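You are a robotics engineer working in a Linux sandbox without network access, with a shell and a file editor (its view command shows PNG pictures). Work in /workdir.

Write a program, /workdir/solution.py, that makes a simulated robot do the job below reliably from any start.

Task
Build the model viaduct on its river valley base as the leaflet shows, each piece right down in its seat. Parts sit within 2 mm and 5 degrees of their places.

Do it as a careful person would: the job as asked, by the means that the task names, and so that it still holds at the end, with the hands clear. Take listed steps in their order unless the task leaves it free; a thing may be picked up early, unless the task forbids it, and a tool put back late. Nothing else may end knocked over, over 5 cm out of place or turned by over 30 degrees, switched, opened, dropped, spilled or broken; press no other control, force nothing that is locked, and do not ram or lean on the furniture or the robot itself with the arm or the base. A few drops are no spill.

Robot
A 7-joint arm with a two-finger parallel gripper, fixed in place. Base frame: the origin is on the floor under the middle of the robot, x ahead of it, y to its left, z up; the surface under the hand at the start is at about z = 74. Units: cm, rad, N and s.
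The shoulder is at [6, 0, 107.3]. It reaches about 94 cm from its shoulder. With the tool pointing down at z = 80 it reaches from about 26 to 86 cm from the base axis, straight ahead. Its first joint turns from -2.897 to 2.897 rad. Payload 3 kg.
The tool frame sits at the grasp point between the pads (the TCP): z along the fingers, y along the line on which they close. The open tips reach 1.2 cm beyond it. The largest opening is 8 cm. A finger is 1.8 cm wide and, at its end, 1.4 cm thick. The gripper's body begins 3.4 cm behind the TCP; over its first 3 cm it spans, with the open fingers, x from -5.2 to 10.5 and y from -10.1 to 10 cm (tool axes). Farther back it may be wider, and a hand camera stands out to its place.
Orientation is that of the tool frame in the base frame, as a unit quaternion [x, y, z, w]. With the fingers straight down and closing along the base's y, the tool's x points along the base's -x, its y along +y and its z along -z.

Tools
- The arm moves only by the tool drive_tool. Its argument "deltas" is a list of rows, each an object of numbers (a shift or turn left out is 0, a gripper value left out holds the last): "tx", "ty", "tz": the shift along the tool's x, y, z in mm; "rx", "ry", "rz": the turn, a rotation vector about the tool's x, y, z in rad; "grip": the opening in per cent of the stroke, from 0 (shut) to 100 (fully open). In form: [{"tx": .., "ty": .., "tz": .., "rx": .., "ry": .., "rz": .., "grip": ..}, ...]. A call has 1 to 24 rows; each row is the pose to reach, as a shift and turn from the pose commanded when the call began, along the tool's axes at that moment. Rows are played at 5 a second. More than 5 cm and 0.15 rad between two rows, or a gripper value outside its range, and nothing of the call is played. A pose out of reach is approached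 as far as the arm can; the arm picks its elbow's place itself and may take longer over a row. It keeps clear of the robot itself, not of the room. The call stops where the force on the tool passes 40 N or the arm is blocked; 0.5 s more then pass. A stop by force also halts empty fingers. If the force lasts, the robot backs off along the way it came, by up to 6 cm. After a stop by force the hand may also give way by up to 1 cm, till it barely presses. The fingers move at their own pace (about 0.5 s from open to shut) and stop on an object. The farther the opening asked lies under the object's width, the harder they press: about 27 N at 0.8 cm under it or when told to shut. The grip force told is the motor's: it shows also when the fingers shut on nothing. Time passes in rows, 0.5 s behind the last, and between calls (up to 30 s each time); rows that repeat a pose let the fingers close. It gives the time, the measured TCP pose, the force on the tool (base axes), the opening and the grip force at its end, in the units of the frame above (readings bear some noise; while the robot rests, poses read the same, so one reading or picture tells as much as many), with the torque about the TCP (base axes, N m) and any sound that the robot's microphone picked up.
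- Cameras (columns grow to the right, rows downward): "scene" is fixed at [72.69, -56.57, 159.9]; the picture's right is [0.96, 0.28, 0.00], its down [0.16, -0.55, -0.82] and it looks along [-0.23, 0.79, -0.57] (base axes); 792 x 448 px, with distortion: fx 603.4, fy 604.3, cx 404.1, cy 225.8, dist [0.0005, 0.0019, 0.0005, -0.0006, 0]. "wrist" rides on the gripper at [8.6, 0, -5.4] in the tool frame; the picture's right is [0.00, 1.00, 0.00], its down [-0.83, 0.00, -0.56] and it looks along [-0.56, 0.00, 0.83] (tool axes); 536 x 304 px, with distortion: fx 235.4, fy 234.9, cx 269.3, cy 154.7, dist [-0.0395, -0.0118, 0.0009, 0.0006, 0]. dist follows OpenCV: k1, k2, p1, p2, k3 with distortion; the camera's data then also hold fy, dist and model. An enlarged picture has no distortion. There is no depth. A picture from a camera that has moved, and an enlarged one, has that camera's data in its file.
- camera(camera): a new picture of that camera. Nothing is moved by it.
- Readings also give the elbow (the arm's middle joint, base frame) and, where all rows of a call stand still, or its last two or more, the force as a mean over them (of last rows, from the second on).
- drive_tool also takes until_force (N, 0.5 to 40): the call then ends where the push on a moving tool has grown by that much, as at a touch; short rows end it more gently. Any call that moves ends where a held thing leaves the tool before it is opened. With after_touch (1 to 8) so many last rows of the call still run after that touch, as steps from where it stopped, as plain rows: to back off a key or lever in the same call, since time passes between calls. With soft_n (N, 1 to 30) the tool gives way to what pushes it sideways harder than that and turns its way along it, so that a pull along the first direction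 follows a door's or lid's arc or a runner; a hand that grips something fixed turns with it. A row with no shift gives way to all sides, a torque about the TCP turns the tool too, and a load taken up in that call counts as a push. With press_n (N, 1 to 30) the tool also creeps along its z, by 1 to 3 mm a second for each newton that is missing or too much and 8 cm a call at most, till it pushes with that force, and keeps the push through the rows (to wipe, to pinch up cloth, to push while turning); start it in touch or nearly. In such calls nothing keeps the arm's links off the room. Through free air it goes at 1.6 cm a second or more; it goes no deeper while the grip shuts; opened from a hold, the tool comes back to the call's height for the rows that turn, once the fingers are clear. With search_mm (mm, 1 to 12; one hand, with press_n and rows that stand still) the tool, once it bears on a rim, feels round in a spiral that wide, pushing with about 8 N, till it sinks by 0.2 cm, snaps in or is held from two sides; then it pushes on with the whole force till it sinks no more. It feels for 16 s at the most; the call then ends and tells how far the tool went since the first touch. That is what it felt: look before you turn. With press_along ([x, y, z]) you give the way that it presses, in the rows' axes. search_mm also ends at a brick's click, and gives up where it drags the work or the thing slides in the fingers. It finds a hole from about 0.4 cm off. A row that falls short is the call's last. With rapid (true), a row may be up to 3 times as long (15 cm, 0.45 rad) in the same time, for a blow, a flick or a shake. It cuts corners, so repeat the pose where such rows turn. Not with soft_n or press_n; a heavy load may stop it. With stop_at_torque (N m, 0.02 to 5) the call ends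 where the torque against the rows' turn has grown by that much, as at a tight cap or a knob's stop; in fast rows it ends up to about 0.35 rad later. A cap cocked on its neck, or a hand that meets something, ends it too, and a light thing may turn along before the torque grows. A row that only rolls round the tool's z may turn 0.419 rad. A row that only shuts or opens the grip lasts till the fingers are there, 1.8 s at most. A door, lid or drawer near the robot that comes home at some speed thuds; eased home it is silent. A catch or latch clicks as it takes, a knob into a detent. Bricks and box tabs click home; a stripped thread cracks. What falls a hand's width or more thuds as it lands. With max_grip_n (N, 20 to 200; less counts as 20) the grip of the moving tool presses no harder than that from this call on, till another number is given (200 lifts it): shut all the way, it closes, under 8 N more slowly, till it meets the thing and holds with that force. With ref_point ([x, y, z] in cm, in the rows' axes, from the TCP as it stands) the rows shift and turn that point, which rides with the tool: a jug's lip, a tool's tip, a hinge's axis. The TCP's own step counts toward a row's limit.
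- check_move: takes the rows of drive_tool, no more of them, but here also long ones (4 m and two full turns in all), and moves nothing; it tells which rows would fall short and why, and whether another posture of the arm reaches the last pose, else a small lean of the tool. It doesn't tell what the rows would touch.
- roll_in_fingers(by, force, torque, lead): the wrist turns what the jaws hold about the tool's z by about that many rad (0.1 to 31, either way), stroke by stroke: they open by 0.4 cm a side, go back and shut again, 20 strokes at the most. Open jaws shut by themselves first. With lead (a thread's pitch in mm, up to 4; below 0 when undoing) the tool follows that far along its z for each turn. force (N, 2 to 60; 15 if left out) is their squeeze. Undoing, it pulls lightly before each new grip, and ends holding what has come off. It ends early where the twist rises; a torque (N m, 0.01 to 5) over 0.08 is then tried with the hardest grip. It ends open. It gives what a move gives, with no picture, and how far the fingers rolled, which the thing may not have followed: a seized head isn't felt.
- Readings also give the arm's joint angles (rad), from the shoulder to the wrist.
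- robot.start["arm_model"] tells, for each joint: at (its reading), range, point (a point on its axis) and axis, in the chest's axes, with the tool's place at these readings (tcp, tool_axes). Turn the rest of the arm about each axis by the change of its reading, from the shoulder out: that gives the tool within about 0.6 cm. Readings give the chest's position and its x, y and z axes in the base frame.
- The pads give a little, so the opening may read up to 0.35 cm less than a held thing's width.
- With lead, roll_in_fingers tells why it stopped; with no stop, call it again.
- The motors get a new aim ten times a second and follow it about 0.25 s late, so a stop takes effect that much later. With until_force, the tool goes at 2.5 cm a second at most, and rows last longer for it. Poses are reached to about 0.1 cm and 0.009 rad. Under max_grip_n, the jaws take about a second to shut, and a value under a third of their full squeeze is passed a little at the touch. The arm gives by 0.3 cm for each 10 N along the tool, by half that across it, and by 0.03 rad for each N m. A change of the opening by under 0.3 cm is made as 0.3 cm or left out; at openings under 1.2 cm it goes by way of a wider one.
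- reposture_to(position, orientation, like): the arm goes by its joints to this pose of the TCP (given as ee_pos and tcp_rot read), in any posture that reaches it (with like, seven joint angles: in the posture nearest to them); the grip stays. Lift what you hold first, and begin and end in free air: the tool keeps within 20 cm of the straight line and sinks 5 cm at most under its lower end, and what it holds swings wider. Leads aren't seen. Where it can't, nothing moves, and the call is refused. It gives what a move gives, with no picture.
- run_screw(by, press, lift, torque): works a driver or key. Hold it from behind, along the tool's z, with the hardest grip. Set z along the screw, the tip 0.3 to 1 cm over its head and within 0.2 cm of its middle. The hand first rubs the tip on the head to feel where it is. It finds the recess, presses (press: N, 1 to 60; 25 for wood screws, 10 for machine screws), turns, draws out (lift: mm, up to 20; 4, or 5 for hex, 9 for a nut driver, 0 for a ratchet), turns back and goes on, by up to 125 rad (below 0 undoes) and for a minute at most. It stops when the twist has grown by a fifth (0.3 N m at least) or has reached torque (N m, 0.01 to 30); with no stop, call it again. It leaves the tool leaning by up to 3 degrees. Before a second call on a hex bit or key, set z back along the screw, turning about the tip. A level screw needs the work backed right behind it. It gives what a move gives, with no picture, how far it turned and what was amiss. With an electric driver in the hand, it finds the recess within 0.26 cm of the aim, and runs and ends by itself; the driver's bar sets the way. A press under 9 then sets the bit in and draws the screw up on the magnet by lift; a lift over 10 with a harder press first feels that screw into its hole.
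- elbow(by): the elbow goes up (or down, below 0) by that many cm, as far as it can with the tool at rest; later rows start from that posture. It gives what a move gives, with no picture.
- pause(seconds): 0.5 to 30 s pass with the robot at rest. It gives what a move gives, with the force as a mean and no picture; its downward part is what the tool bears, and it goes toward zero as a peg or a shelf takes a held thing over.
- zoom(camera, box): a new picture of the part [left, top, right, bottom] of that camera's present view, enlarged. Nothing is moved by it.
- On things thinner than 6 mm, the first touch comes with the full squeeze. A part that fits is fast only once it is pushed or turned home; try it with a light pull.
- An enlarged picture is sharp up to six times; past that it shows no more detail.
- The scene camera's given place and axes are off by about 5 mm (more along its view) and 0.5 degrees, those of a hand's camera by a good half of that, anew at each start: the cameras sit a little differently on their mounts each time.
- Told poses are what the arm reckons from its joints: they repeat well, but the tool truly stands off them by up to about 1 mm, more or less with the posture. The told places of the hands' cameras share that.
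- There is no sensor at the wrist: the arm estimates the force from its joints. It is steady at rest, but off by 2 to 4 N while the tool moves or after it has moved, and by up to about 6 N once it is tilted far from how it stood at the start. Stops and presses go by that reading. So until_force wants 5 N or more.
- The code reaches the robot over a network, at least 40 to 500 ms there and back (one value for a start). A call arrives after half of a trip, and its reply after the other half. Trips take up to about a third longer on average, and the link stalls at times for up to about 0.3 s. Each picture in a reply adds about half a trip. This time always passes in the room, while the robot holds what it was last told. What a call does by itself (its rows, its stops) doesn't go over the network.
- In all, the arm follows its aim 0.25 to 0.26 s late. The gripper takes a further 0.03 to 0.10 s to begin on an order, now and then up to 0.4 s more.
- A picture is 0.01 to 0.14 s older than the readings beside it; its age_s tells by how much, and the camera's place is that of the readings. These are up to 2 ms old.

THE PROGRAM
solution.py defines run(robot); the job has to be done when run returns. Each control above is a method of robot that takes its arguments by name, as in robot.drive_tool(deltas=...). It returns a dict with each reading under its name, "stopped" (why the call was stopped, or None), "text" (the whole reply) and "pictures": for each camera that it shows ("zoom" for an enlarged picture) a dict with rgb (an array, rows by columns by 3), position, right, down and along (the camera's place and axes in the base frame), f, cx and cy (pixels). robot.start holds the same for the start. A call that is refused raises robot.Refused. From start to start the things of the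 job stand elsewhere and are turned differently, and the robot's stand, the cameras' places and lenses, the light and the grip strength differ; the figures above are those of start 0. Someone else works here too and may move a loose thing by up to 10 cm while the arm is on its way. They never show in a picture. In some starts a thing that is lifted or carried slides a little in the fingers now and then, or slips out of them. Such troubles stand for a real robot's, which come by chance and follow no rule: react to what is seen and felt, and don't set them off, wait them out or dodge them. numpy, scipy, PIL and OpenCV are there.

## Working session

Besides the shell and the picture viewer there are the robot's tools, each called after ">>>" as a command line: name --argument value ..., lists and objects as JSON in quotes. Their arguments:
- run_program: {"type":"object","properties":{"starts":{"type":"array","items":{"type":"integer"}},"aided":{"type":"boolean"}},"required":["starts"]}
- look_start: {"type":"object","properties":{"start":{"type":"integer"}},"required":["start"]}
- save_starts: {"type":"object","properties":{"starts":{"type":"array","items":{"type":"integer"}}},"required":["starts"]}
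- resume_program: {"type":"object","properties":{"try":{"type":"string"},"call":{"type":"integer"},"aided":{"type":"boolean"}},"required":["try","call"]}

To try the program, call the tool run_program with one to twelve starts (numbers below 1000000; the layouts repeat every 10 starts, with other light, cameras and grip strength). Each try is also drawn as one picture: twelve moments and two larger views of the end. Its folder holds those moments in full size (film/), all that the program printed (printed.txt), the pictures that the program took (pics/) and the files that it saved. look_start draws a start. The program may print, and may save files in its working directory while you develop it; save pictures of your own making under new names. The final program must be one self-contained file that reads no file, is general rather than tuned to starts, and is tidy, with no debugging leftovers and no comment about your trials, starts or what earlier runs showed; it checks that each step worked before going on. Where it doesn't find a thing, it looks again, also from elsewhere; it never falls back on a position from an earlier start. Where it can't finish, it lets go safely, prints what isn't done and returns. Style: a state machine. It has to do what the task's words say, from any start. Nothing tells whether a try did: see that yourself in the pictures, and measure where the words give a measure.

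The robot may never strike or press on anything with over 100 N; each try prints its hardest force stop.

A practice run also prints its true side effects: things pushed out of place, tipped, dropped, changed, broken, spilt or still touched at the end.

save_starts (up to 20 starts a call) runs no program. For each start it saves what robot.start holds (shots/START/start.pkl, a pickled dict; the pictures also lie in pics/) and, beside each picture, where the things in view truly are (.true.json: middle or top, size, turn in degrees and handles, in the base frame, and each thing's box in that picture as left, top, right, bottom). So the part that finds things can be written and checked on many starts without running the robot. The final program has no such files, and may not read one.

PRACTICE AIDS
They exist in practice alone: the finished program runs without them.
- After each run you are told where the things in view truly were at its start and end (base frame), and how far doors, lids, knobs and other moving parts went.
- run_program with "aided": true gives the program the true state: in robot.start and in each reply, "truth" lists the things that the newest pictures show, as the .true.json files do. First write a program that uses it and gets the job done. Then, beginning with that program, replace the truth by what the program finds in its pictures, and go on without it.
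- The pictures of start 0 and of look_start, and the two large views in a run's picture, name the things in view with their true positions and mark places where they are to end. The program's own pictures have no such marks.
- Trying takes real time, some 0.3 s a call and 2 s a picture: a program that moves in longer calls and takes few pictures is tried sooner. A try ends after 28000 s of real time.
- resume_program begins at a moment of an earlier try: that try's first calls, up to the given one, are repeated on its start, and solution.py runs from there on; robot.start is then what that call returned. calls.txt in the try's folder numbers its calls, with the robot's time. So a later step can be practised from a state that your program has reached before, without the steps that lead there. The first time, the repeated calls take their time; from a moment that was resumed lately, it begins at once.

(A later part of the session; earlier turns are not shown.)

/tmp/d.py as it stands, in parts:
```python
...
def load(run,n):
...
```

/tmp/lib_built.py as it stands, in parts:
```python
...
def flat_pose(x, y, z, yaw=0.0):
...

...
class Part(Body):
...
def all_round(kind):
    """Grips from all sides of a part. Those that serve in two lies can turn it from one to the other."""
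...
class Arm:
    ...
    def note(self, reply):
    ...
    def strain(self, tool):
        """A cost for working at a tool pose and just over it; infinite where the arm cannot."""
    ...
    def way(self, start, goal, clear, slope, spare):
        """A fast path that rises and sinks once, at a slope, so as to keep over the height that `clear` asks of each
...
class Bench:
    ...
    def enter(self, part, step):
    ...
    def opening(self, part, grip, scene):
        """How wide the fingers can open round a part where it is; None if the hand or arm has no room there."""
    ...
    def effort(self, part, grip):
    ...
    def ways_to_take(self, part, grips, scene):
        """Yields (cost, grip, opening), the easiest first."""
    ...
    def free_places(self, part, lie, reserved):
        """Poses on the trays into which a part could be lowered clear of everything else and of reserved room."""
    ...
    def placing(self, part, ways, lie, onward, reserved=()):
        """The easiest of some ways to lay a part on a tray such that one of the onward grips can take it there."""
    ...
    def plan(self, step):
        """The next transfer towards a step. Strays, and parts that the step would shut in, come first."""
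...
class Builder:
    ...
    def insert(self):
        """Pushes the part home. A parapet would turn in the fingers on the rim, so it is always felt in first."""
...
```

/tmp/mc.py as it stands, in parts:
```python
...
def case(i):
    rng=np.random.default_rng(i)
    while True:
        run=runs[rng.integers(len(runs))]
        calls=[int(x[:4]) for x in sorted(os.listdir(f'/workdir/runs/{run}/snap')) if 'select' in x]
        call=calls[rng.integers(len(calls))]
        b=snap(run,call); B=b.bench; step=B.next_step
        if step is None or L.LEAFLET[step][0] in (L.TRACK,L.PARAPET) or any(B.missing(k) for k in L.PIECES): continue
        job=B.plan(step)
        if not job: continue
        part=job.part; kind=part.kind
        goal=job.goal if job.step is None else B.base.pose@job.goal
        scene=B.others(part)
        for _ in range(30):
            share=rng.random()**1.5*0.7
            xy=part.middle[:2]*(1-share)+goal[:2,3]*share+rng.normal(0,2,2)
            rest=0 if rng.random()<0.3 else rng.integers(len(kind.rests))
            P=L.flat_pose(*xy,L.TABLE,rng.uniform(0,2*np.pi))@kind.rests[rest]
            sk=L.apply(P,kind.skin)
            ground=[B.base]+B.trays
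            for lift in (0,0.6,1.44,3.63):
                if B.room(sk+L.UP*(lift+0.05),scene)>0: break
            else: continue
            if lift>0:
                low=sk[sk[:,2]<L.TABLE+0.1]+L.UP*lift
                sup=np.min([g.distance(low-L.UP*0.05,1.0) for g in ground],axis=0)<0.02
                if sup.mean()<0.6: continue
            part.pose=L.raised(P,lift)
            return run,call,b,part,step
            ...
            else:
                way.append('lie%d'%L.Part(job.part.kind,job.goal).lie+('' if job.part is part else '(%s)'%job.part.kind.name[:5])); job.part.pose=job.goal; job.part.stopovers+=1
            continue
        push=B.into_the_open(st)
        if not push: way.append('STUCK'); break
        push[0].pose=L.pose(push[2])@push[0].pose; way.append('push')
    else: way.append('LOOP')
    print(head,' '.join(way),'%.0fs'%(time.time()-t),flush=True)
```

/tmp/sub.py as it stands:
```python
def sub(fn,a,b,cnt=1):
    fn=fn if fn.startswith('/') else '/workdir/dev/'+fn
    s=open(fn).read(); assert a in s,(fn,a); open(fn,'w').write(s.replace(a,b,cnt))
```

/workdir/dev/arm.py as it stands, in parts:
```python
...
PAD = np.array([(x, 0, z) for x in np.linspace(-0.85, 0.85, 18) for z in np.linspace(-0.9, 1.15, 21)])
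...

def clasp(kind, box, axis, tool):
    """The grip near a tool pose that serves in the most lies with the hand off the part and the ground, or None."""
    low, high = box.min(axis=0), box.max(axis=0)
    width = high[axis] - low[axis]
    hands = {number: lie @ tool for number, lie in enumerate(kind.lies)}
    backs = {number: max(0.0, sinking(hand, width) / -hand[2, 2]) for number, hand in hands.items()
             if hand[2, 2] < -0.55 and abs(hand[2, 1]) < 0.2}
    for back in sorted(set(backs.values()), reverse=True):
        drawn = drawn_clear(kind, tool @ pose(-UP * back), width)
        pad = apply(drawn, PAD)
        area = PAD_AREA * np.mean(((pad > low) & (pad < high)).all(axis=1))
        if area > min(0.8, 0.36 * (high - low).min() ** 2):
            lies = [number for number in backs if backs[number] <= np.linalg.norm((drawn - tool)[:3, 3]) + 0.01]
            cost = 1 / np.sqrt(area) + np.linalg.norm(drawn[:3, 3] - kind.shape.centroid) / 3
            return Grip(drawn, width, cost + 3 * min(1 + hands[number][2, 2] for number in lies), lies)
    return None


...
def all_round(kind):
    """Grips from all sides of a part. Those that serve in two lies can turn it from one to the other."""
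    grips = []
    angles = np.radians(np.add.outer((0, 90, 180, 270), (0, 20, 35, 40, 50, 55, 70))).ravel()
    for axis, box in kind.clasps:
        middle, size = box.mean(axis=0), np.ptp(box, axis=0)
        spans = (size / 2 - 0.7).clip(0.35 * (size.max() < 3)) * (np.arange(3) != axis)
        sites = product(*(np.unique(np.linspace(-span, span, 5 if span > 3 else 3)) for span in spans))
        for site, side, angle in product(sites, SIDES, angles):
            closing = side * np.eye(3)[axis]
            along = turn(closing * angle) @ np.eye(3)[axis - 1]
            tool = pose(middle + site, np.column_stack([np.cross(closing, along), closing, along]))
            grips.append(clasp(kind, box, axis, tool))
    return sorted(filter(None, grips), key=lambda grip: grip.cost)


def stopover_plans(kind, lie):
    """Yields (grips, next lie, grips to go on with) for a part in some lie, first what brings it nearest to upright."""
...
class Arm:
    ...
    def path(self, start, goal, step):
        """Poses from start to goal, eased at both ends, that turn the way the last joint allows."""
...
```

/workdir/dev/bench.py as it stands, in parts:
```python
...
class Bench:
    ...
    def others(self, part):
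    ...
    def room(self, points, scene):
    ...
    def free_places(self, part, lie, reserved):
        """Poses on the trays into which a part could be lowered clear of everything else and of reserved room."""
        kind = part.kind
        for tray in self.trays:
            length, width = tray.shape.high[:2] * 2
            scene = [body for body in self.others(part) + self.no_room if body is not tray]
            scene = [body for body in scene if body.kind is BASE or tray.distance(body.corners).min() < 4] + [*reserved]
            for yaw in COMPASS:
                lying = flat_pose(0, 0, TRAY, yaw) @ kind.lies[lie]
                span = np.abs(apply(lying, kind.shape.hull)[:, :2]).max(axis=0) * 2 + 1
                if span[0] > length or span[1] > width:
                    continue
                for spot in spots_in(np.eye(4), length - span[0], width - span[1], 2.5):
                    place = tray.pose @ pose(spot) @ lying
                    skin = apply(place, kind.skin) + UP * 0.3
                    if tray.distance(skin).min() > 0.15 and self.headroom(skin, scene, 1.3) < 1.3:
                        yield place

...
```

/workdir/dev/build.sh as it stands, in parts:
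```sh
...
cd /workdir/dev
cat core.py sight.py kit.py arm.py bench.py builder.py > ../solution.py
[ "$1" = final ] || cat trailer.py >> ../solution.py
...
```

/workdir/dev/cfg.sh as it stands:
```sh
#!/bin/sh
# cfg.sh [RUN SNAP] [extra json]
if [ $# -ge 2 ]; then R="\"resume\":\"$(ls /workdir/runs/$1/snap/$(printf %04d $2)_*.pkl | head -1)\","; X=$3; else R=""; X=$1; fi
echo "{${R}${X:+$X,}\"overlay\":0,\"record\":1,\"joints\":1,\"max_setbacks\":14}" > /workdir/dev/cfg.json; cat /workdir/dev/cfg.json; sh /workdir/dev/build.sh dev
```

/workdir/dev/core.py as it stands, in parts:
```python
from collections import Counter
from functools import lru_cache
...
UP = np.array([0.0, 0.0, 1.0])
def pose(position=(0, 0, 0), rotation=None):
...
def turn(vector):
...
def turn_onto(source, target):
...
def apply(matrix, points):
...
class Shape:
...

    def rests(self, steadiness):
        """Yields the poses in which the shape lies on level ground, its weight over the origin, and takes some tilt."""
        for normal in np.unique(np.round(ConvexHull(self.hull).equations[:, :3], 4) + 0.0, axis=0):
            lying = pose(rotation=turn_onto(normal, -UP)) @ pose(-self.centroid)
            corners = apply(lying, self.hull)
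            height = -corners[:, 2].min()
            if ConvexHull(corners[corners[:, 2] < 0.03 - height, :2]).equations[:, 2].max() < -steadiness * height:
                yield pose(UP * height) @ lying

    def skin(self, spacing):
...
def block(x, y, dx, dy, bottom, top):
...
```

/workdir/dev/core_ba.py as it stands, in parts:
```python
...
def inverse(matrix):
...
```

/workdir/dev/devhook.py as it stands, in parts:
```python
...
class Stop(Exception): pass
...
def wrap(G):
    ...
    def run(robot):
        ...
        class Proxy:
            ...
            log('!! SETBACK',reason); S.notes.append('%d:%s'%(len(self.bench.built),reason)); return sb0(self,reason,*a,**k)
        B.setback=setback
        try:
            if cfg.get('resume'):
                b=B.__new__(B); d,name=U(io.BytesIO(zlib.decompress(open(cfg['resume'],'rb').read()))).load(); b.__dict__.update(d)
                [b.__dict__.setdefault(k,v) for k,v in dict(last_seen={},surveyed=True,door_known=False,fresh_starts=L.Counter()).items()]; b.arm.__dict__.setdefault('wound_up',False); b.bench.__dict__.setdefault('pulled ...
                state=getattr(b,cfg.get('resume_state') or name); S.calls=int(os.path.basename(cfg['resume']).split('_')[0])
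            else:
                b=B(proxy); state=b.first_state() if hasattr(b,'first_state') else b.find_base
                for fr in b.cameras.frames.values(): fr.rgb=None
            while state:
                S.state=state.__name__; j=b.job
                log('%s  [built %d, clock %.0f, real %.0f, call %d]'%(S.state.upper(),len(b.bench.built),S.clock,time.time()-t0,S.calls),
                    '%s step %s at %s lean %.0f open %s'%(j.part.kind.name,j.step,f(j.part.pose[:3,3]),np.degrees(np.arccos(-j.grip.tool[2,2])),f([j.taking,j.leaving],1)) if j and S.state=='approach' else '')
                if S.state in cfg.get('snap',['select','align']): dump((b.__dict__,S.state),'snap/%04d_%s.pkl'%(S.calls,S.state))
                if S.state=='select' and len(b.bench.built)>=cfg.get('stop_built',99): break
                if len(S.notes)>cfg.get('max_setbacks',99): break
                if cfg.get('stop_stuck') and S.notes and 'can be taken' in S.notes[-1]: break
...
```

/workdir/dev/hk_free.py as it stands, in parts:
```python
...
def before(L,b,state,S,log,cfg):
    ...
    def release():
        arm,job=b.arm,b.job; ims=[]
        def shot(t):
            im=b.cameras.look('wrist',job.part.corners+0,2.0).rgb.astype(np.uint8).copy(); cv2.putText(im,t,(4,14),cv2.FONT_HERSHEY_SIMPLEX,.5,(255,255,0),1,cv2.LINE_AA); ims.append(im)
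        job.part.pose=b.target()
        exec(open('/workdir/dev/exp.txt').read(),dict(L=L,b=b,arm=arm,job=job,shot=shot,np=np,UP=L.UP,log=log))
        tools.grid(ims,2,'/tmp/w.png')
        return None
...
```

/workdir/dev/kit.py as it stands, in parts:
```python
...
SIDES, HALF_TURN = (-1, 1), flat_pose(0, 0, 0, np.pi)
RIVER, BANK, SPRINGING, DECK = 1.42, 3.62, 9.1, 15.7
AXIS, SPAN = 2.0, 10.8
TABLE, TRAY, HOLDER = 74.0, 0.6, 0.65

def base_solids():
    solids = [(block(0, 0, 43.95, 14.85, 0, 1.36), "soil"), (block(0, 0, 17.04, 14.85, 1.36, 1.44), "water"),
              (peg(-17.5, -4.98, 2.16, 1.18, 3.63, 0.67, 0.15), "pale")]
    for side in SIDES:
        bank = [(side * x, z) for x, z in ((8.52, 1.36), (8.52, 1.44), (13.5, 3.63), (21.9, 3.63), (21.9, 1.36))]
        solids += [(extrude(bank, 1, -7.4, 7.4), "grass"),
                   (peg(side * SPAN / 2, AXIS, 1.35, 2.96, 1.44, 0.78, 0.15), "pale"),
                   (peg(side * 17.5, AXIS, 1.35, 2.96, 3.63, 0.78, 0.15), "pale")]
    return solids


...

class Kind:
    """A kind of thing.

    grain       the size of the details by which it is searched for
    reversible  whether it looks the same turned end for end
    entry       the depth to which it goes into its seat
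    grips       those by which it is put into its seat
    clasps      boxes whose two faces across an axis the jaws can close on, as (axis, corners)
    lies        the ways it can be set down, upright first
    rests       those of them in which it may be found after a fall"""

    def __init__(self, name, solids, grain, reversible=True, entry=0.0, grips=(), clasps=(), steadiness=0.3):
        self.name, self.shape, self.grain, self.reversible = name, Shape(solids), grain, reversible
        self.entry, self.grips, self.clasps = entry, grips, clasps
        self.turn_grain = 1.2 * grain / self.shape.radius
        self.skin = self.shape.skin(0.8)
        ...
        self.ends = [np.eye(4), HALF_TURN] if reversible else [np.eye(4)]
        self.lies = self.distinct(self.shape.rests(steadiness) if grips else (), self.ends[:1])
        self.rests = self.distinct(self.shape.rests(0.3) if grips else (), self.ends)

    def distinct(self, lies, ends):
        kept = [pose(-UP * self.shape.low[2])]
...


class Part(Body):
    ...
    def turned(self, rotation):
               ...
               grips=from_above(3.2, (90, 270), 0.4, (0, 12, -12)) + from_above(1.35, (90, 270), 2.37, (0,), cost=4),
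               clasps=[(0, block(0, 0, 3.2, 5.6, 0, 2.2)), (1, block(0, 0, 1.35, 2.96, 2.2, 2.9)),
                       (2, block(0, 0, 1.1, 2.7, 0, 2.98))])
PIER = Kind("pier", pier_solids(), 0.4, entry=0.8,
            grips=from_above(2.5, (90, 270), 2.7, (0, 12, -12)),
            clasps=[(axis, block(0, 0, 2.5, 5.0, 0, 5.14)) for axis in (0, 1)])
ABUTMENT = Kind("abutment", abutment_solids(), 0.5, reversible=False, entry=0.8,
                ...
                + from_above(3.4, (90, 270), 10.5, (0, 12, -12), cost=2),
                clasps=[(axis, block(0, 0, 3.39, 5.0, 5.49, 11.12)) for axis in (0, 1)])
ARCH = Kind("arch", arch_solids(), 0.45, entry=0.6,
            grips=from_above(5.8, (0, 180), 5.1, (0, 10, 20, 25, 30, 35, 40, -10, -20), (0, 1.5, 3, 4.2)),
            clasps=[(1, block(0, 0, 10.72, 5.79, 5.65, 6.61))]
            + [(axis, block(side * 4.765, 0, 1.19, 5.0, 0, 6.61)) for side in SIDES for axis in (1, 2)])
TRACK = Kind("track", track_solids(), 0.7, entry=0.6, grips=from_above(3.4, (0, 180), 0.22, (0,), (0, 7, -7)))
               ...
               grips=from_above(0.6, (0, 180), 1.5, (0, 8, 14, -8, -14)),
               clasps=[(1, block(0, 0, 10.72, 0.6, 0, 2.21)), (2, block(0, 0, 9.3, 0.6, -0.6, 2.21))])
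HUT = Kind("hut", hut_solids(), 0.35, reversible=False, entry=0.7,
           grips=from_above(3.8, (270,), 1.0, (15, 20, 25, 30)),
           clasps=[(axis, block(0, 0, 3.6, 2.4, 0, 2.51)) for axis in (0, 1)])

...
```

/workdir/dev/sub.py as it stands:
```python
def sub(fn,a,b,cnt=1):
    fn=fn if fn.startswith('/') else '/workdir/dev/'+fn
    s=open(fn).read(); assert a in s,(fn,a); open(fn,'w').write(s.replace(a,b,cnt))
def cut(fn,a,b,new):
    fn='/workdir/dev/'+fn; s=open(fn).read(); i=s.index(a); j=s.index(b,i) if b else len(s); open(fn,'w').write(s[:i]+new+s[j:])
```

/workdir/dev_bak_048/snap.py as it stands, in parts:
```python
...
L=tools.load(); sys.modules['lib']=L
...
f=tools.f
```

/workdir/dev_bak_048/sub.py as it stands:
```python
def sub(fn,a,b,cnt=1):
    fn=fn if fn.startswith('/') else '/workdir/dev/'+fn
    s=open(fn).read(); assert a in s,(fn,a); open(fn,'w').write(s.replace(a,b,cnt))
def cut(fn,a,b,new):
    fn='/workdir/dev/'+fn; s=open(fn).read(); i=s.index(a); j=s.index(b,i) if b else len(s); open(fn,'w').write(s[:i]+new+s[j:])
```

```bash
cd /workdir; grep -B3 "SETBACK the .* slipped" runs/0[3-5]*/log.txt | grep "gap" | grep -v "gap0.0" | grep "STOP\|gap" | awk '{print}' | sed 's/J\[.*\]//' | grep -v "F\[.*\] gap.*/2[0-9] *$" | cut -c1-200 | head; python3 - <<'E'
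import sys; sys.path.insert(0,'/workdir/dev')
from sub import sub
sub('core.py','from collections import Counter','from collections import Counter, namedtuple')
sub('core.py','''    def rests(self, steadiness):
        """Yields the poses in which the shape lies on level ground, its weight over the origin, and takes some tilt."""
        for normal in np.unique(np.round(ConvexHull(self.hull).equations[:, :3], 4) + 0.0, axis=0):
            lying = pose(rotation=turn_onto(normal, -UP)) @ pose(-self.centroid)
            corners = apply(lying, self.hull)
            height = -corners[:, 2].min()
            if ConvexHull(corners[corners[:, 2] < 0.03 - height, :2]).equations[:, 2].max() < -steadiness * height:
                yield pose(UP * height) @ lying
''','''    def grounded(self, down):
        """The pose in which the shape touches level ground with one side down, its weight over the origin."""
        lying = pose(rotation=turn_onto(down, -UP)) @ pose(-self.centroid)
        return pose(-UP * apply(lying, self.hull)[:, 2].min()) @ lying

    def rests(self, steadiness):
        """Yields the grounded poses in which it takes some tilt without toppling."""
        for lying in map(self.grounded, np.unique(np.round(ConvexHull(self.hull).equations[:, :3], 4) + 0.0, axis=0)):
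            corners, height = apply(lying, self.hull), apply(lying, self.centroid)[2]
            if ConvexHull(corners[corners[:, 2] < 0.03, :2]).equations[:, 2].max() < -steadiness * height:
                yield lying
''')
sub('kit.py','''class Kind:
''','''# A box, in a frame on a part, whose two sides across an axis the jaws can close on.
Clasp = namedtuple("Clasp", "axis box frame", defaults=[np.eye(4)])


class Kind:
''')
sub('kit.py','''    clasps      boxes whose two faces across an axis the jaws can close on, as (axis, corners)
    lies        the ways it can be set down, upright first
    rests       those of them in which it may be found after a fall"""

    def __init__(self, name, solids, grain, reversible=True, entry=0.0, grips=(), clasps=(), steadiness=0.3):''','''    clasps      where else it can be taken
    noses       sides on which it is stood so that it tips onto a handier one
    lies        the ways it can be set down, upright first
    rests       those of them in which it may be found after a fall"""

    def __init__(self, name, solids, grain, reversible=True, entry=0.0, grips=(), clasps=(), noses=(), steadiness=0.3):''')
sub('kit.py','''        self.lies = self.distinct(self.shape.rests(steadiness) if grips else (), self.ends[:1])
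''','''        self.lies = self.distinct(self.shape.rests(steadiness) if grips else (), self.ends[:1])
        self.lies += map(self.shape.grounded, noses)
''')
sub('kit.py','''               clasps=[(0, block(0, 0, 3.2, 5.6, 0, 2.2)), (1, block(0, 0, 1.35, 2.96, 2.2, 2.9)),
                       (2, block(0, 0, 1.1, 2.7, 0, 2.98))])''','''               clasps=[Clasp(0, block(0, 0, 3.2, 5.6, 0, 2.2)), Clasp(1, block(0, 0, 1.35, 2.96, 2.2, 2.9)),
                       Clasp(2, block(0, 0, 1.1, 2.7, 0, 2.98))]
               + [Clasp(0, block(0, 0, 3.88, 4.0, -0.3, 0.3), pose(1.1 * UP, turn((0, side * 0.6, 0))))
                  for side in SIDES],
               noses=[(0, side, 0) for side in SIDES])''')
sub('kit.py','''clasps=[(axis, block(0, 0, 2.5, 5.0, 0, 5.14))''','''clasps=[Clasp(axis, block(0, 0, 2.5, 5.0, 0, 5.14))''')
sub('kit.py','''clasps=[(axis, block(0, 0, 3.39''','''clasps=[Clasp(axis, block(0, 0, 3.39''')
sub('kit.py','''clasps=[(1, block(0, 0, 10.72, 5.79, 5.65, 6.61))]
            + [(axis,''','''clasps=[Clasp(1, block(0, 0, 10.72, 5.79, 5.65, 6.61))]
            + [Clasp(axis,''')
sub('kit.py','''clasps=[(1, block(0, 0, 10.72, 0.6, 0, 2.21)), (2, block''','''clasps=[Clasp(1, block(0, 0, 10.72, 0.6, 0, 2.21)), Clasp(2, block''')
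sub('kit.py','''clasps=[(axis, block(0, 0, 3.6, 2.4''','''clasps=[Clasp(axis, block(0, 0, 3.6, 2.4''')
sub('arm.py','''def clasp(kind, box, axis, tool):''','''def grip_near(kind, clasp, tool):''')
sub('arm.py','''    low, high = box.min(axis=0), box.max(axis=0)
    width = high[axis] - low[axis]
''','''    low, high = clasp.box.min(axis=0), clasp.box.max(axis=0)
    width = high[clasp.axis] - low[clasp.axis]
''')
sub('arm.py','''        pad = apply(drawn, PAD)
''','''        pad = apply(inverse(clasp.frame) @ drawn, PAD)
''')
sub('arm.py','''    for axis, box in kind.clasps:
        middle, size = box.mean(axis=0), np.ptp(box, axis=0)
''','''    for clasp in kind.clasps:
        axis, middle, size = clasp.axis, clasp.box.mean(axis=0), np.ptp(clasp.box, axis=0)
''')
sub('arm.py','''grips.append(clasp(kind, box, axis, tool))''','''grips.append(grip_near(kind, clasp, clasp.frame @ tool))''')
E
sh dev/cfg.sh; python3 - <<'E'
import sys; sys.path.insert(0,'/workdir/dev')
from snap import *
for k in (L.FOOTING,L.PIER,L.ABUTMENT,L.ARCH,L.HUT):
    print(k.name,[f(l[2,:]) for l in k.lies])
K=L.FOOTING
for lie in (2,1):
  for grips,goal,onward in L.stopover_plans(K,lie):
    print('from',lie,'to',goal,len(grips),len(onward))
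    if goal>4:
      for g in grips: print('    ',f(g.tool[:3,3]),'z',f(g.tool[:3,2]),'w %.2f cost %.2f'%(g.width,g.cost),g.lies,'h',f([(K.lies[n]@g.tool)[2,3] for n in sorted(g.lies)]))
E
```

```text
runs/030_start51/log.txt-      TEXT clock: 91.3 | ee_pos: [52.73, 35.98, 84.65] | tcp_rot: [-0.368, 0.93, -0.004, -0.001] | contact_force: [-1.2, 0.8, 0.7] | wrist_torque: [0.03, -0.22, -0.02] | finge
runs/030_start56/log.txt-      TEXT clock: 79.8 | ee_pos: [42.87, 59.02, 82.62] | tcp_rot: [-0.406, 0.914, 0.0, 0.002] | contact_force: [-0.8, 0.6, 1.8] | wrist_torque: [-0.13, -0.17, -0.02] | finger_
runs/030_start56/log.txt-      TEXT clock: 434.9 | ee_pos: [60.36, 30.16, 89.35] | tcp_rot: [0.783, -0.623, -0.001, -0.001] | contact_force: [0.6, 0.0, -0.3] | wrist_torque: [0.05, 0.12, 0.03] | finge
runs/038_start67/log.txt-      TEXT clock: 179.7 | ee_pos: [74.09, 31.85, 94.68] | tcp_rot: [0.382, 0.924, -0.002, -0.002] | contact_force: [0.9, 0.3, 0.6] | wrist_torque: [-0.12, 0.11, 0.04] | finger
runs/038_start69/log.txt-   #108 drive n=24  -> [67.48 38.89 96.98] yaw137.1 lean7.8 F[-0.3 -1.6 -0.7] gap4.65/1  STOP stopped in row 5: the held thing left the tool; the commanded pose is now the mea
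runs/038_start69/log.txt-      TEXT clock: 186.9 | ee_pos: [67.48, 38.89, 96.98] | tcp_rot: [0.365, 0.929, 0.026, -0.063] | contact_force: [-0.3, -1.6, -0.7] | wrist_torque: [-0.01, -0.05, -0.45] | fi
runs/039_start70/log.txt-      TEXT clock: 271.8 | ee_pos: [13.51, 78.68, 90.79] | tcp_rot: [0.865, -0.493, -0.076, -0.045] | contact_force: [1.7, -0.5, 0.8] | wrist_torque: [0.08, 0.18, -0.18] | fing
runs/039_start70/log.txt-      TEXT clock: 423.3 | ee_pos: [24.58, 80.35, 89.98] | tcp_rot: [0.856, -0.487, -0.15, -0.087] | contact_force: [0.3, 0.5, 0.1] | wrist_torque: [-0.21, -0.01, 0.1] | finger
runs/039_start70/log.txt-      TEXT clock: 703.9 | ee_pos: [60.87, 18.03, 89.72] | tcp_rot: [-0.419, 0.891, 0.073, 0.16] | contact_force: [1.8, 0.7, 0.3] | wrist_torque: [-0.14, -0.08, -0.12] | finger
runs/039_start89/log.txt-      TEXT clock: 111.0 | ee_pos: [56.76, 21.72, 84.84] | tcp_rot: [-0.401, 0.916, -0.001, 0.001] | contact_force: [-0.7, -1.3, 0.4] | wrist_torque: [0.06, -0.2, -0.06] | fing
{"overlay":0,"record":1,"joints":1,"max_setbacks":14}
2154 ../solution.py
pier footing ['[0.00 0.00 1.00 -0.00]', '[1.00 0.00 0.00 1.60]', '[0.59 0.00 -0.81 2.72]', '[-0.59 0.00 -0.81 2.72]', '[-1.00 0.00 0.00 1.60]', '[0.00 1.00 0.00 4.30]', '[0.00 -1.00 0.00 4.30]']
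pier ['[0.00 0.00 1.00 -0.00]', '[1.00 0.00 0.03 1.25]', '[0.00 1.00 0.03 2.50]', '[0.00 -1.00 0.03 2.50]', '[-1.00 0.00 0.03 1.25]']
abutment ['[0.00 0.00 1.00 -0.00]', '[0.99 0.00 -0.14 3.71]', '[0.00 1.00 0.04 2.50]', '[0.00 -1.00 0.04 2.50]', '[-1.00 0.00 0.00 1.69]']
arch ['[0.00 0.00 1.00 -0.00]', '[1.00 0.00 0.00 5.36]', '[0.00 1.00 0.07 2.49]', '[-0.00 0.00 -1.00 6.62]', '[0.00 -1.00 0.07 2.49]', '[-1.00 0.00 0.00 5.36]']
hut ['[0.00 0.00 1.00 -0.00]', '[1.00 0.00 0.04 1.80]', '[0.00 1.00 0.03 1.22]', '[0.00 0.52 -0.85 2.82]', '[0.00 -0.52 -0.85 2.82]', '[0.00 -1.00 0.04 1.20]', '[-1.00 0.00 0.04 1.80]']
from 2 to 0 0 2
from 2 to 1 0 2
from 2 to 5 12 3
     [0.17 0.37 0.84] z [-0.36 -0.77 0.53] w 3.88 cost 1.71 {2, 5} h [2.14 4.67]
     [0.33 0.41 0.62] z [-0.46 -0.57 0.68] w 3.88 cost 1.72 {2, 5} h [2.42 4.71]
     [0.33 -0.89 0.62] z [-0.46 -0.57 0.68] w 3.88 cost 1.88 {2, 5} h [2.42 3.41]
     [-0.00 1.30 1.10] z [-0.43 -0.64 0.63] w 3.88 cost 2.07 {2, 5} h [1.83 5.60]
     [0.51 -0.00 0.35] z [-0.32 -0.82 0.47] w 3.88 cost 2.08 {2, 5} h [2.74 4.30]
     [0.24 1.60 0.75] z [-0.46 -0.57 0.68] w 3.88 cost 2.08 {2, 5} h [2.25 5.90]
     [0.45 -0.35 0.44] z [-0.36 -0.77 0.53] w 3.88 cost 2.11 {2, 5} h [2.62 3.95]
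     [0.33 1.71 0.62] z [-0.46 -0.57 0.68] w 3.88 cost 2.20 {2, 5} h [2.42 6.01]
     [0.49 1.24 0.38] z [-0.32 -0.82 0.47] w 3.88 cost 2.23 {2, 5} h [2.70 5.54]
     [0.51 0.76 0.35] z [-0.43 -0.64 0.63] w 3.88 cost 2.27 {2, 5} h [2.74 5.06]
     [0.17 1.67 0.84] z [-0.36 -0.77 0.53] w 3.88 cost 2.28 {2, 5} h [2.14 5.97]
     [0.49 2.54 0.38] z [-0.32 -0.82 0.47] w 3.88 cost 3.70 {2, 5} h [2.70 6.84]
from 2 to 4 0 2
from 2 to 6 12 3
     [0.17 -0.37 0.84] z [-0.36 0.77 0.53] w 3.88 cost 1.71 {2, 6} h [2.14 4.67]
     [0.33 -0.41 0.62] z [-0.46 0.57 0.68] w 3.88 cost 1.72 {2, 6} h [2.42 4.71]
     [0.33 0.89 0.62] z [-0.46 0.57 0.68] w 3.88 cost 1.88 {2, 6} h [2.42 3.41]
     [0.49 0.06 0.38] z [-0.32 0.82 0.47] w 3.88 cost 2.02 {2, 6} h [2.70 4.24]
     [0.42 0.41 0.48] z [-0.36 0.77 0.53] w 3.88 cost 2.05 {2, 6} h [2.58 3.89]
     [-0.00 -1.30 1.10] z [-0.43 0.64 0.63] w 3.88 cost 2.07 {2, 6} h [1.83 5.60]
     [0.24 -1.60 0.75] z [-0.46 0.57 0.68] w 3.88 cost 2.08 {2, 6} h [2.25 5.90]
     [0.33 -1.71 0.62] z [-0.46 0.57 0.68] w 3.88 cost 2.20 {2, 6} h [2.42 6.01]
     [0.49 -1.24 0.38] z [-0.32 0.82 0.47] w 3.88 cost 2.23 {2, 6} h [2.70 5.54]
     [0.51 -0.76 0.35] z [-0.43 0.64 0.63] w 3.88 cost 2.27 {2, 6} h [2.74 5.06]
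     [0.17 -1.67 0.84] z [-0.36 0.77 0.53] w 3.88 cost 2.28 {2, 6} h [2.14 5.97]
     [0.49 -2.54 0.38] z [-0.32 0.82 0.47] w 3.88 cost 3.70 {2, 6} h [2.70 6.84]
from 2 to 2 48 10
from 1 to 0 4 2
from 1 to 1 142 2
```

```bash
cd /workdir; ls shots | tr '\n' ' '; grep -n -B4 -A14 "SETBACK the pier footing slipped" runs/030_start51/log.txt | grep -v "miss\|TEXT" | cut -c1-160; python3 - <<'E'
import sys; sys.path.insert(0,'/workdir/dev')
from sub import sub
sub('devhook.py','''            else:
                b=B(proxy);''','''            elif cfg.get('fresh'):
                Proxy.start=pickle.load(open(cfg['fresh'],'rb')); b=B(proxy); b.arm.note(robot.start); b.arm.aim=b.arm.tool; state=b.find_base
                for fr in b.cameras.frames.values(): fr.rgb=None
            else:
                b=B(proxy);''')
E
export OMP_NUM_THREADS=1; python3 /tmp/mc.py 6 1; python3 /tmp/mc.py 19 1;  python3 /tmp/mc.py 21 1; python3 /tmp/mc.py 43 1; python3 /tmp/mc.py 53 1
```

```text
0 1 2 20 21 22 23 24 25 26 27 28 29 3 4 5 6 7 8 9 93-   #39 drive n=17  -> [52.73 35.98 84.65] yaw-136.8 lean0.5 F[-1.2 0.8 0.7] gap0.00/27 J[1.1 0.5 -0.5 2.1 0.4 0.7 -0.3] STOP stopped in row 10: the held thin
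96:!! SETBACK the pier footing slipped out
97-SEEK  [built 1, clock 91, real 215, call 39] 
98-   #40 drive n=5  -> [52.70 36.02 95.05] yaw-136.7 lean0.5 F[-0.1 -0.3 1.0] gap0.00/26 J[1.2 0.3 -0.5 2.0 0.2 0.8 -0.2]  
100-   #41 drive n=2  -> [52.70 36.02 95.04] yaw-136.7 lean0.4 F[-0.2 -0.4 1.0] gap8.00/0 J[1.2 0.3 -0.5 2.0 0.2 0.8 -0.2]  
102-   #42 drive n=11  -> [53.14 26.56 95.95] yaw-87.6 lean0.2 F[-0.9 0.6 0.1] gap8.00/0 J[1.0 0.1 -0.5 2.2 0.1 0.8 -1.2]  
104-   #44 drive n=20  -> [43.38 37.20 96.03] yaw172.7 lean0.1 F[-0.5 -0.4 1.1] gap8.00/0 J[1.3 0.1 -0.5 2.3 0.1 0.8 0.9]  
106-   #46 drive n=24  -> [48.40 41.09 95.96] yaw-59.3 lean0.1 F[-1.9 1.2 -0.2] gap8.00/0 J[1.1 0.3 -0.3 2.0 0.1 0.9 -1.4]  
107-   #47 drive n=24  -> [53.80 45.18 96.01] yaw78.6 lean0.2 F[-1.0 -0.4 -0.1] gap8.00/0 J[0.5 0.5 0.3 1.7 -0.2 1.0 -3.6]  
108-   #48 drive n=2  -> [54.01 45.27 96.01] yaw82.7 lean0.3 F[-0.7 -0.3 -0.6] gap8.00/0 J[0.3 0.5 0.5 1.7 -0.3 1.0 -3.6]  
110-   L023 abutment q=0.77 d=[-0.02 -0.00 0.01] r=[-0.0 -0.0 -0.1] (0.1s)
6 start118 34 step 1 pier fo [54.9 27.4 76.1] lie2 lie5 lie0 seat 4s
19 start118 34 step 1 pier fo [56.0 30.7 76.1] lie2 lie0(pier) push lie0(pier) lie6 lie6 lie6 lie6 lie6 lie6 push push lie0(abutm) push lie0(abutm) LOOP 35s
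21 start116 33 step 1 pier fo [53.5 36.2 75.5] lie2 STUCK 2s
43 start118 34 step 1 pier fo [55.1 18.6 76.1] lie2 lie0(pier) lie5 lie0 seat 8s
53 start120 15 step 0 pier fo [55.3 26.9 76.1] lie2 seat(other) lie0(pier) lie0(pier) push push push STUCK 45s
```

>>> save_starts --starts '[51]'

```text
shots/51: start.pkl, pics/000_scene.true.json, pics/000_wrist.true.json
```

```bash
cd /workdir; python3 - <<'E'
import sys; sys.path.insert(0,'/workdir/dev')
from sub import sub
sub('bench.py','''        """Poses on the trays into which a part could be lowered clear of everything else and of reserved room."""
        kind = part.kind
        for tray in self.trays:
            length, width = tray.shape.high[:2] * 2
''','''        """Poses on the trays into which a part could be lowered clear of everything else and of reserved room.

        A part that has fallen over may also be turned on the river."""
        kind, grounds = part.kind, [(tray, *tray.shape.high[:2] * 2, TRAY) for tray in self.trays]
        for tray, length, width, level in grounds + [(self.base, *RIVER_SIZE, RIVER)] * (part.lie != 0):
''')
sub('bench.py','''flat_pose(0, 0, TRAY, yaw) @ kind.lies[lie]''','''flat_pose(0, 0, level, yaw) @ kind.lies[lie]''')
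sub('kit.py','''AXIS, SPAN = 2.0, 10.8
''','''AXIS, SPAN, RIVER_SIZE = 2.0, 10.8, (17.04, 14.85)
''')
sub('kit.py','''(block(0, 0, 17.04, 14.85, 1.36, 1.44), "water")''','''(block(0, 0, *RIVER_SIZE, 1.36, 1.44), "water")''')
sub('/tmp/mc.py','''job.part.pose=job.goal; job.part.stopovers+=1
''','''job.part.pose=job.goal; job.part.stopovers+=1
                if job.part.kind is L.FOOTING and job.part.lie>4:
                    p=job.part; s=np.random.default_rng(i).choice([-1,1]); d=p.pose[:3,0]*s; g=p.corners[:,2].min()
                    for s in (s,-s):
                        d=job.goal[:3,0]*s; p.pose=job.goal
                        new=L.pose(d*4.4-L.UP*2.7)@p.turned(L.turn(np.cross(L.UP,d)*np.pi/2))
                        p.pose=new
                        if B.room(L.apply(new,p.kind.skin)+L.UP*0.2,B.others(p))>0: break
                    else: way.append('(jam)')
''')
sub('/tmp/mc.py','''        if step is None or''','''        if os.environ.get('STEPS') and str(step) not in os.environ['STEPS'].split(): continue
        if step is None or''')
E
sh dev/cfg.sh; export OMP_NUM_THREADS=1 OPENBLAS_NUM_THREADS=1 STEPS="0 1 2 3"; (timeout 300 python3 /tmp/mc.py 1000 80 > /tmp/mc0.txt 2>&1 &) ; timeout 300 python3 /tmp/mc.py 1100 80 > /tmp/mc1.txt 2>&1; cat /tmp/mc0.txt /tmp/mc1.txt | wc -l; cat /tmp/mc0.txt /tmp/mc1.txt | grep "STUCK\|LOOP\|Error\|push\|jam\|lie[0-9](\|lie[0-9] lie[0-9] lie[0-9] lie[0-9] lie"
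```

```text
{"overlay":0,"record":1,"joints":1,"max_setbacks":14}
2155 ../solution.py
135
1003 start115 68 step 3 pier [62.1 27.0 75.9] lie1 lie0(abutm) lie0 seat 5s
1009 start120 32 step 1 pier fo [58.6 23.7 76.2] lie1 lie0(pier) lie0(pier) STUCK 26s
1013 start117 33 step 1 pier fo [55.2 29.9 76.1] lie2 lie0(pier) lie2 lie5 lie0(pier) lie1 lie0 seat 8s
1014 start118 34 step 1 pier fo [54.8 30.5 76.1] lie2 lie2 lie5 lie4 lie0 seat 6s
1015 start118 34 step 1 pier fo [50.8 22.3 76.2] lie1 push push push lie1 lie0 seat 18s
1017 start117 33 step 1 pier fo [53.4 29.6 76.1] lie2 lie2 lie5 lie4 lie0 seat 5s
1023 start118 15 step 0 pier fo [50.1 30.8 75.6] lie1 seat(other) lie0(pier) lie1 lie0 seat 5s
1026 start119 66 step 3 pier [67.2 26.5 75.9] lie1 lie0(abutm) lie0 seat 3s
1044 start115 15 step 0 pier fo [45.9 44.9 75.6] lie1 seat(other) STUCK 5s
1046 start112 32 step 1 pier fo [55.8 25.3 76.2] lie1 lie0(pier) lie0(pier) STUCK 24s
1050 start120 32 step 1 pier fo [57.7 22.0 76.1] lie2 lie0(pier) lie6 lie4 lie0 seat 4s
1054 start115 15 step 0 pier fo [53.0 29.8 76.1] lie2 seat(other) push lie2 lie5 lie0 seat 6s
1104 start123 32 step 1 pier fo [56.4 24.3 76.2] lie1 push lie1 lie0 seat 7s
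1110 start123 15 step 0 pier fo [51.3 28.7 76.2] lie1 seat(other) push lie1 lie0 seat 5s
1148 start118 34 step 1 pier fo [58.6 24.2 76.1] lie2 lie0(pier) lie2 lie5 lie1 lie0 seat 7s
1155 start115 15 step 0 pier fo [48.5 41.0 75.6] lie1 seat(other) STUCK 5s
1156 start117 15 step 0 pier fo [50.9 30.7 76.2] lie1 seat(other) push push push push push push push push push push push push push LOOP 54s
1162 start123 15 step 0 pier fo [53.8 31.0 76.1] lie2 lie2 lie6 lie1 lie0 seat 4s
```

```bash
cd /workdir; cat > /tmp/mw.py <<'E'
import sys; A=sys.argv[1:]; sys.argv=['x','0','0']; sys.path.insert(0,'/tmp')
from mc import *
from itertools import islice
import cv2
from scipy.spatial import ConvexHull
ims=[]
def draw(B,part,label):
    im=np.full((360,400,3),255,np.uint8); c=part.middle[:2]
    px=lambda P:np.round(np.c_[200+(P[:,0]-c[0])*7,180-(P[:,1]-c[1])*7]).astype(np.int32)
    for t in B.trays+B.model+B.loose:
        P=t.corners[:,:2]; cv2.polylines(im,[px(P[ConvexHull(P).vertices])],True,(0,0,255) if t is part else (0,120,0) if t in B.loose else (90,90,90),1,cv2.LINE_AA)
    cv2.putText(im,label,(3,14),0,.5,(0,0,0),1,cv2.LINE_AA); ims.append(im)
for i in map(int,A):
    run,call,b,part,step=case(i); B=b.bench
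    draw(B,part,'%d start'%i)
    for _ in range(14):
        st=B.next_step; job=B.plan(st)
        if not job: break
        if job.step is not None: B.enter(job.part,job.step)
        else: job.part.pose=job.goal; job.part.stopovers+=1
    draw(B,part,'%d end'%i)
    p=part
    print('==',i,run,'step',st,p.kind.name,f(p.middle,1),'lie',p.lie,'base',f(L.apply(L.inverse(B.base.pose),p.middle),1))
    for grips,lie,onward in L.stopover_plans(p.kind,p.lie):
        eff=[g for g in grips if B.effort(p,g)<np.inf]
        ways=list(islice(B.ways_to_take(p,grips,B.others(p)),6))
        bare=list(islice(B.ways_to_take(p,grips,B.model+B.trays),6))
        pl=list(B.free_places(p,lie,()))
        t=B.placing(p,ways,lie,onward)
        print('     to lie',lie,'grips',len(grips),'reach',len(eff),'ways',len(ways),'bare',len(bare),'onward',len(onward),'places',len(pl),'OK' if t else '-')
while len(ims)%4: ims.append(ims[0]*0+255)
cv2.imwrite('/tmp/w.png',np.vstack([np.hstack(ims[k:k+4]) for k in range(0,len(ims),4)]))
E
export STEPS="0 1 2 3"; python3 /tmp/mw.py 1009 1046 1156 1044 1155 1015
```

```text
== 1009 043_start120 step 1 pier footing [58.6 23.7 76.2] lie 1 base [35.7 -11.3 2.2]
     to lie 0 grips 4 reach 4 ways 0 bare 4 onward 2 places 197 -
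     to lie 1 grips 142 reach 128 ways 0 bare 6 onward 2 places 183 -
== 1046 043_start112 step 1 pier footing [55.8 25.3 76.2] lie 1 base [31.4 -18.9 2.2]
     to lie 0 grips 4 reach 4 ways 0 bare 4 onward 2 places 193 -
     to lie 1 grips 142 reach 124 ways 0 bare 6 onward 2 places 174 -
== 1156 043_start117 step 1 pier footing [50.9 30.7 76.2] lie 1 base [21.5 -18.0 2.2]
     to lie 0 grips 4 reach 0 ways 0 bare 0 onward 2 places 129 -
     to lie 1 grips 142 reach 100 ways 0 bare 6 onward 2 places 124 -
== 1044 043_start115 step 1 pier footing [45.9 44.9 75.6] lie 1 base [8.9 -9.4 1.6]
     to lie 0 grips 4 reach 1 ways 0 bare 0 onward 2 places 129 -
     to lie 1 grips 142 reach 139 ways 0 bare 0 onward 2 places 124 -
== 1155 043_start115 step 1 pier footing [48.5 41.0 75.6] lie 1 base [13.5 -10.8 1.6]
     to lie 0 grips 4 reach 0 ways 0 bare 0 onward 2 places 129 -
     to lie 1 grips 142 reach 109 ways 0 bare 0 onward 2 places 124 -
== 1015 043_start118 step 1 pier footing [50.8 22.3 76.2] lie 1 base [28.6 -22.2 2.2]
     to lie 0 grips 4 reach 0 ways 0 bare 0 onward 2 places 129 -
     to lie 1 grips 142 reach 136 ways 6 bare 6 onward 2 places 124 -
```

View /tmp/w.png

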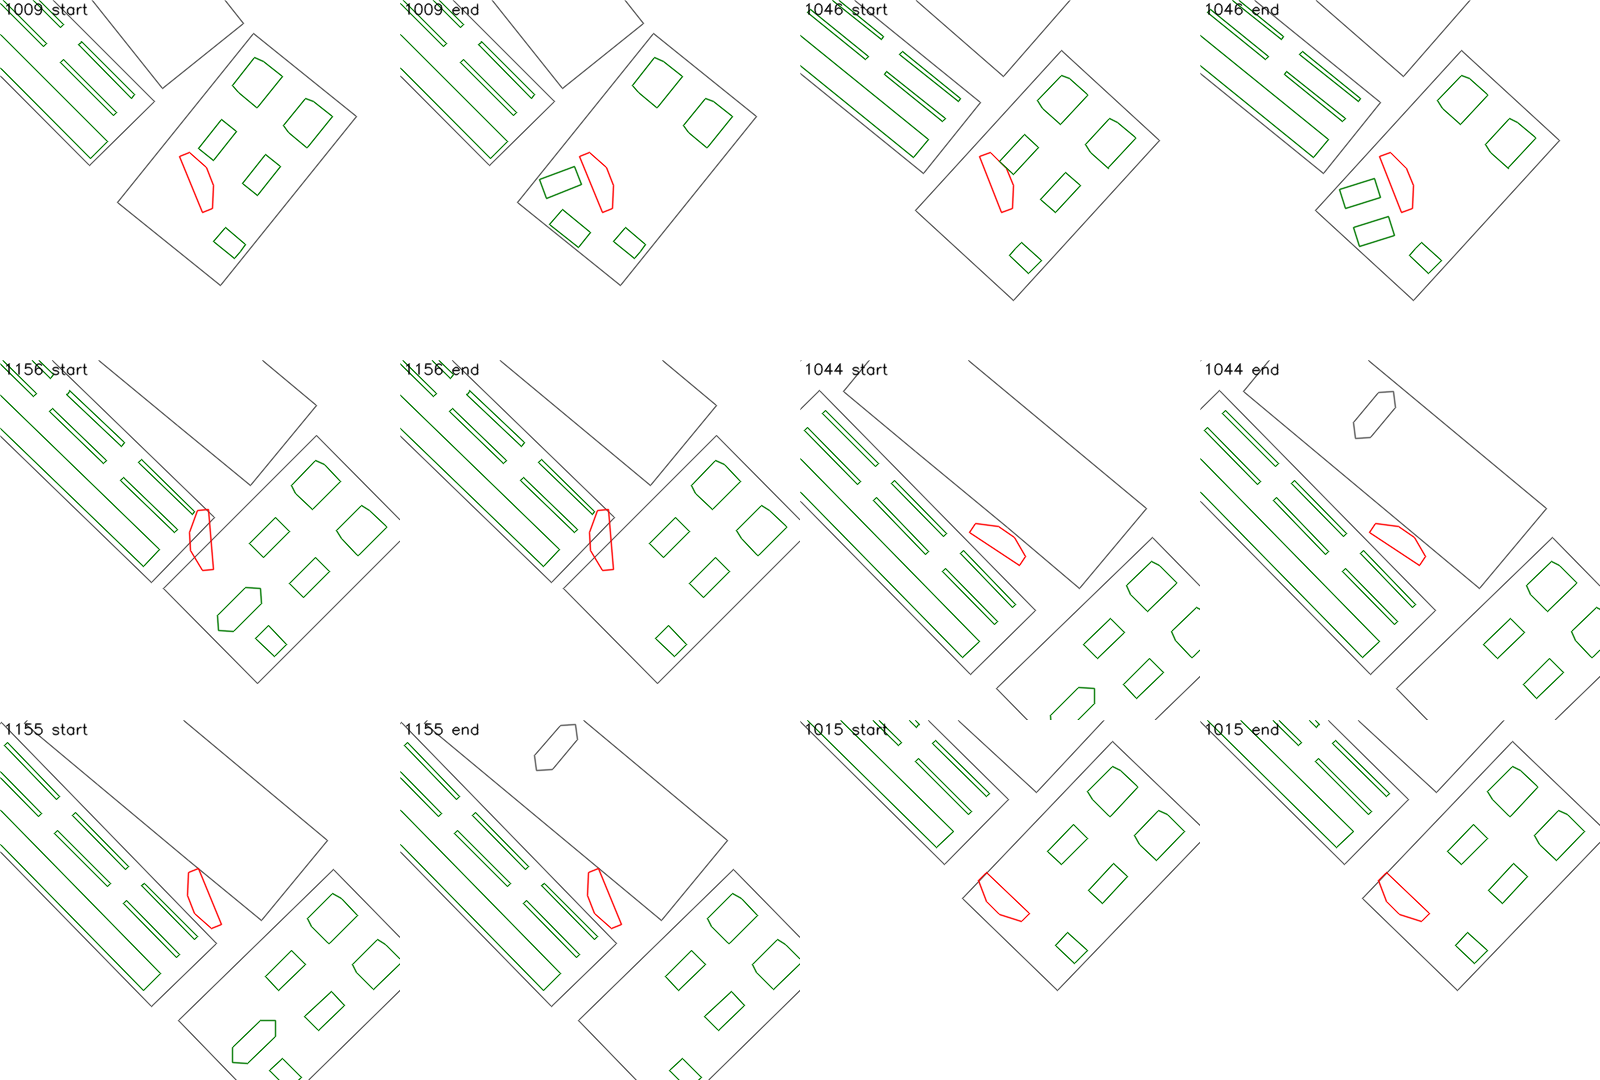

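```bash
cd /workdir; cat > /tmp/m2.py <<'E'
import sys; A=sys.argv[1:]; sys.argv=['x','0','0']; sys.path.insert(0,'/tmp')
from mc import *
from itertools import islice
for i in map(int,A):
    run,call,b,p,step=case(i); B=b.bench
    j=B.plan(step)
    if j and j.step is not None: B.enter(j.part,j.step)
    for grips,lie,onward in L.stopover_plans(p.kind,p.lie):
        if lie!=p.lie: 
            for g in grips: print('  prog',f(g.tool[:3,3]),'z',f(g.tool[:3,2]),'y',f(g.tool[:3,1]),'h',f([(p.kind.lies[n]@g.tool)[2,3] for n in (0,1)]),'%.2f'%g.cost)
            continue
        ways=list(B.ways_to_take(p,grips,B.others(p)))
        print(i,'ways',len(ways))
        for c,g,o in ways[:8]: print('   ',f(g.tool[:3,3]),'z',f(g.tool[:3,2]),'y',f(g.tool[:3,1]),'%.2f'%c)
        pl=list(B.free_places(p,lie,()))
        ok=[P for P in pl if any(B.arm.strain(P@g.tool)<np.inf and B.opening(L.Part(p.kind,P),g,B.others(p)) for g in onward)]
        allg=[g for g in L.all_round(p.kind) if {0,lie}<=g.lies]
        ok2=[P for P in pl if any(B.arm.strain(P@g.tool)<np.inf and B.opening(L.Part(p.kind,P),g,B.others(p)) for g in allg)]
        print('  places',len(pl),'with onward room',len(ok),len(ok2),[ (f(P[:3,3],0),int(np.degrees(np.arctan2(P[1,2],P[0,2])))) for P in ok[:12]])
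        print('  6:',B.placing(p,ways[:6],lie,onward) is not None,'all:',B.placing(p,ways,lie,onward) is not None)
E
export STEPS="0 1 2 3"; python3 /tmp/m2.py 1015 1156 1104
```

```text
  prog [0.81 0.00 3.71] z [-0.82 0.00 -0.57] y [0.00 1.00 0.00] h [3.71 2.41] 3.28
  prog [0.68 0.00 3.78] z [-0.64 0.00 -0.77] y [0.00 -1.00 0.00] h [3.78 2.28] 3.52
  prog [0.74 0.00 3.78] z [-0.64 0.00 -0.77] y [0.00 -1.00 0.00] h [3.78 2.34] 3.68
  prog [0.50 0.00 3.91] z [-0.64 0.00 -0.77] y [0.00 -1.00 0.00] h [3.91 2.10] 3.71
1015 ways 24
    [0.35 0.65 1.49] z [-0.82 -0.57 0.00] y [0.00 0.00 1.00] 2.97
    [0.06 0.69 1.49] z [-0.82 -0.57 0.00] y [0.00 0.00 1.00] 2.99
    [0.13 0.76 1.49] z [-0.77 -0.64 0.00] y [0.00 0.00 1.00] 3.17
    [0.48 0.76 1.49] z [-0.77 -0.64 0.00] y [0.00 0.00 1.00] 3.19
    [0.56 0.76 1.49] z [-0.77 -0.64 0.00] y [0.00 0.00 1.00] 3.21
    [0.06 1.00 1.49] z [-0.77 -0.64 0.00] y [0.00 0.00 1.00] 3.27
    [0.50 0.18 1.49] z [-0.64 -0.77 0.00] y [0.00 0.00 1.00] 3.29
    [0.50 0.36 1.49] z [-0.64 -0.77 0.00] y [0.00 0.00 1.00] 3.29
  places 124 with onward room 12 16 [('[55 24 76]', 136), ('[53 22 76]', 136), ('[57 25 76]', -103), ('[55 27 76]', -103), ('[53 25 76]', -103), ('[54 21 76]', -103), ('[52 23 76]', -103), ('[57 22 76]', -73), ('[53 23 76]', -73), ('[51 25 76]', -73), ('[52 60 77]', -132), ('[42 58 77]', -72)]
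  6: False all: True
  prog [0.81 0.00 3.71] z [-0.82 0.00 -0.57] y [0.00 1.00 0.00] h [3.71 2.41] 3.28
  prog [0.68 0.00 3.78] z [-0.64 0.00 -0.77] y [0.00 -1.00 0.00] h [3.78 2.28] 3.52
  prog [0.74 0.00 3.78] z [-0.64 0.00 -0.77] y [0.00 -1.00 0.00] h [3.78 2.34] 3.68
  prog [0.50 0.00 3.91] z [-0.64 0.00 -0.77] y [0.00 -1.00 0.00] h [3.91 2.10] 3.71
1156 ways 0
  places 124 with onward room 12 16 [('[58 26 76]', -105), ('[56 28 76]', -105), ('[54 26 76]', -105), ('[54 22 76]', -105), ('[52 24 76]', -105), ('[57 23 76]', -75), ('[53 24 76]', -75), ('[51 26 76]', -75), ('[49 53 77]', 170), ('[53 61 77]', -129), ('[43 58 77]', -69), ('[45 56 77]', -69)]
  6: False all: False
  prog [0.81 0.00 3.71] z [-0.82 0.00 -0.57] y [0.00 1.00 0.00] h [3.71 2.41] 3.28
  prog [0.68 0.00 3.78] z [-0.64 0.00 -0.77] y [0.00 -1.00 0.00] h [3.78 2.28] 3.52
  prog [0.74 0.00 3.78] z [-0.64 0.00 -0.77] y [0.00 -1.00 0.00] h [3.78 2.34] 3.68
  prog [0.50 0.00 3.91] z [-0.64 0.00 -0.77] y [0.00 -1.00 0.00] h [3.91 2.10] 3.71
1104 ways 0
  places 123 with onward room 11 15 [('[58 23 76]', 161), ('[58 26 76]', -108), ('[56 28 76]', -108), ('[54 27 76]', -108), ('[54 23 76]', -108), ('[57 24 76]', -78), ('[53 24 76]', -78), ('[51 27 76]', -78), ('[47 53 77]', 162), ('[51 60 77]', -137), ('[41 59 77]', -77)]
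  6: False all: False
```

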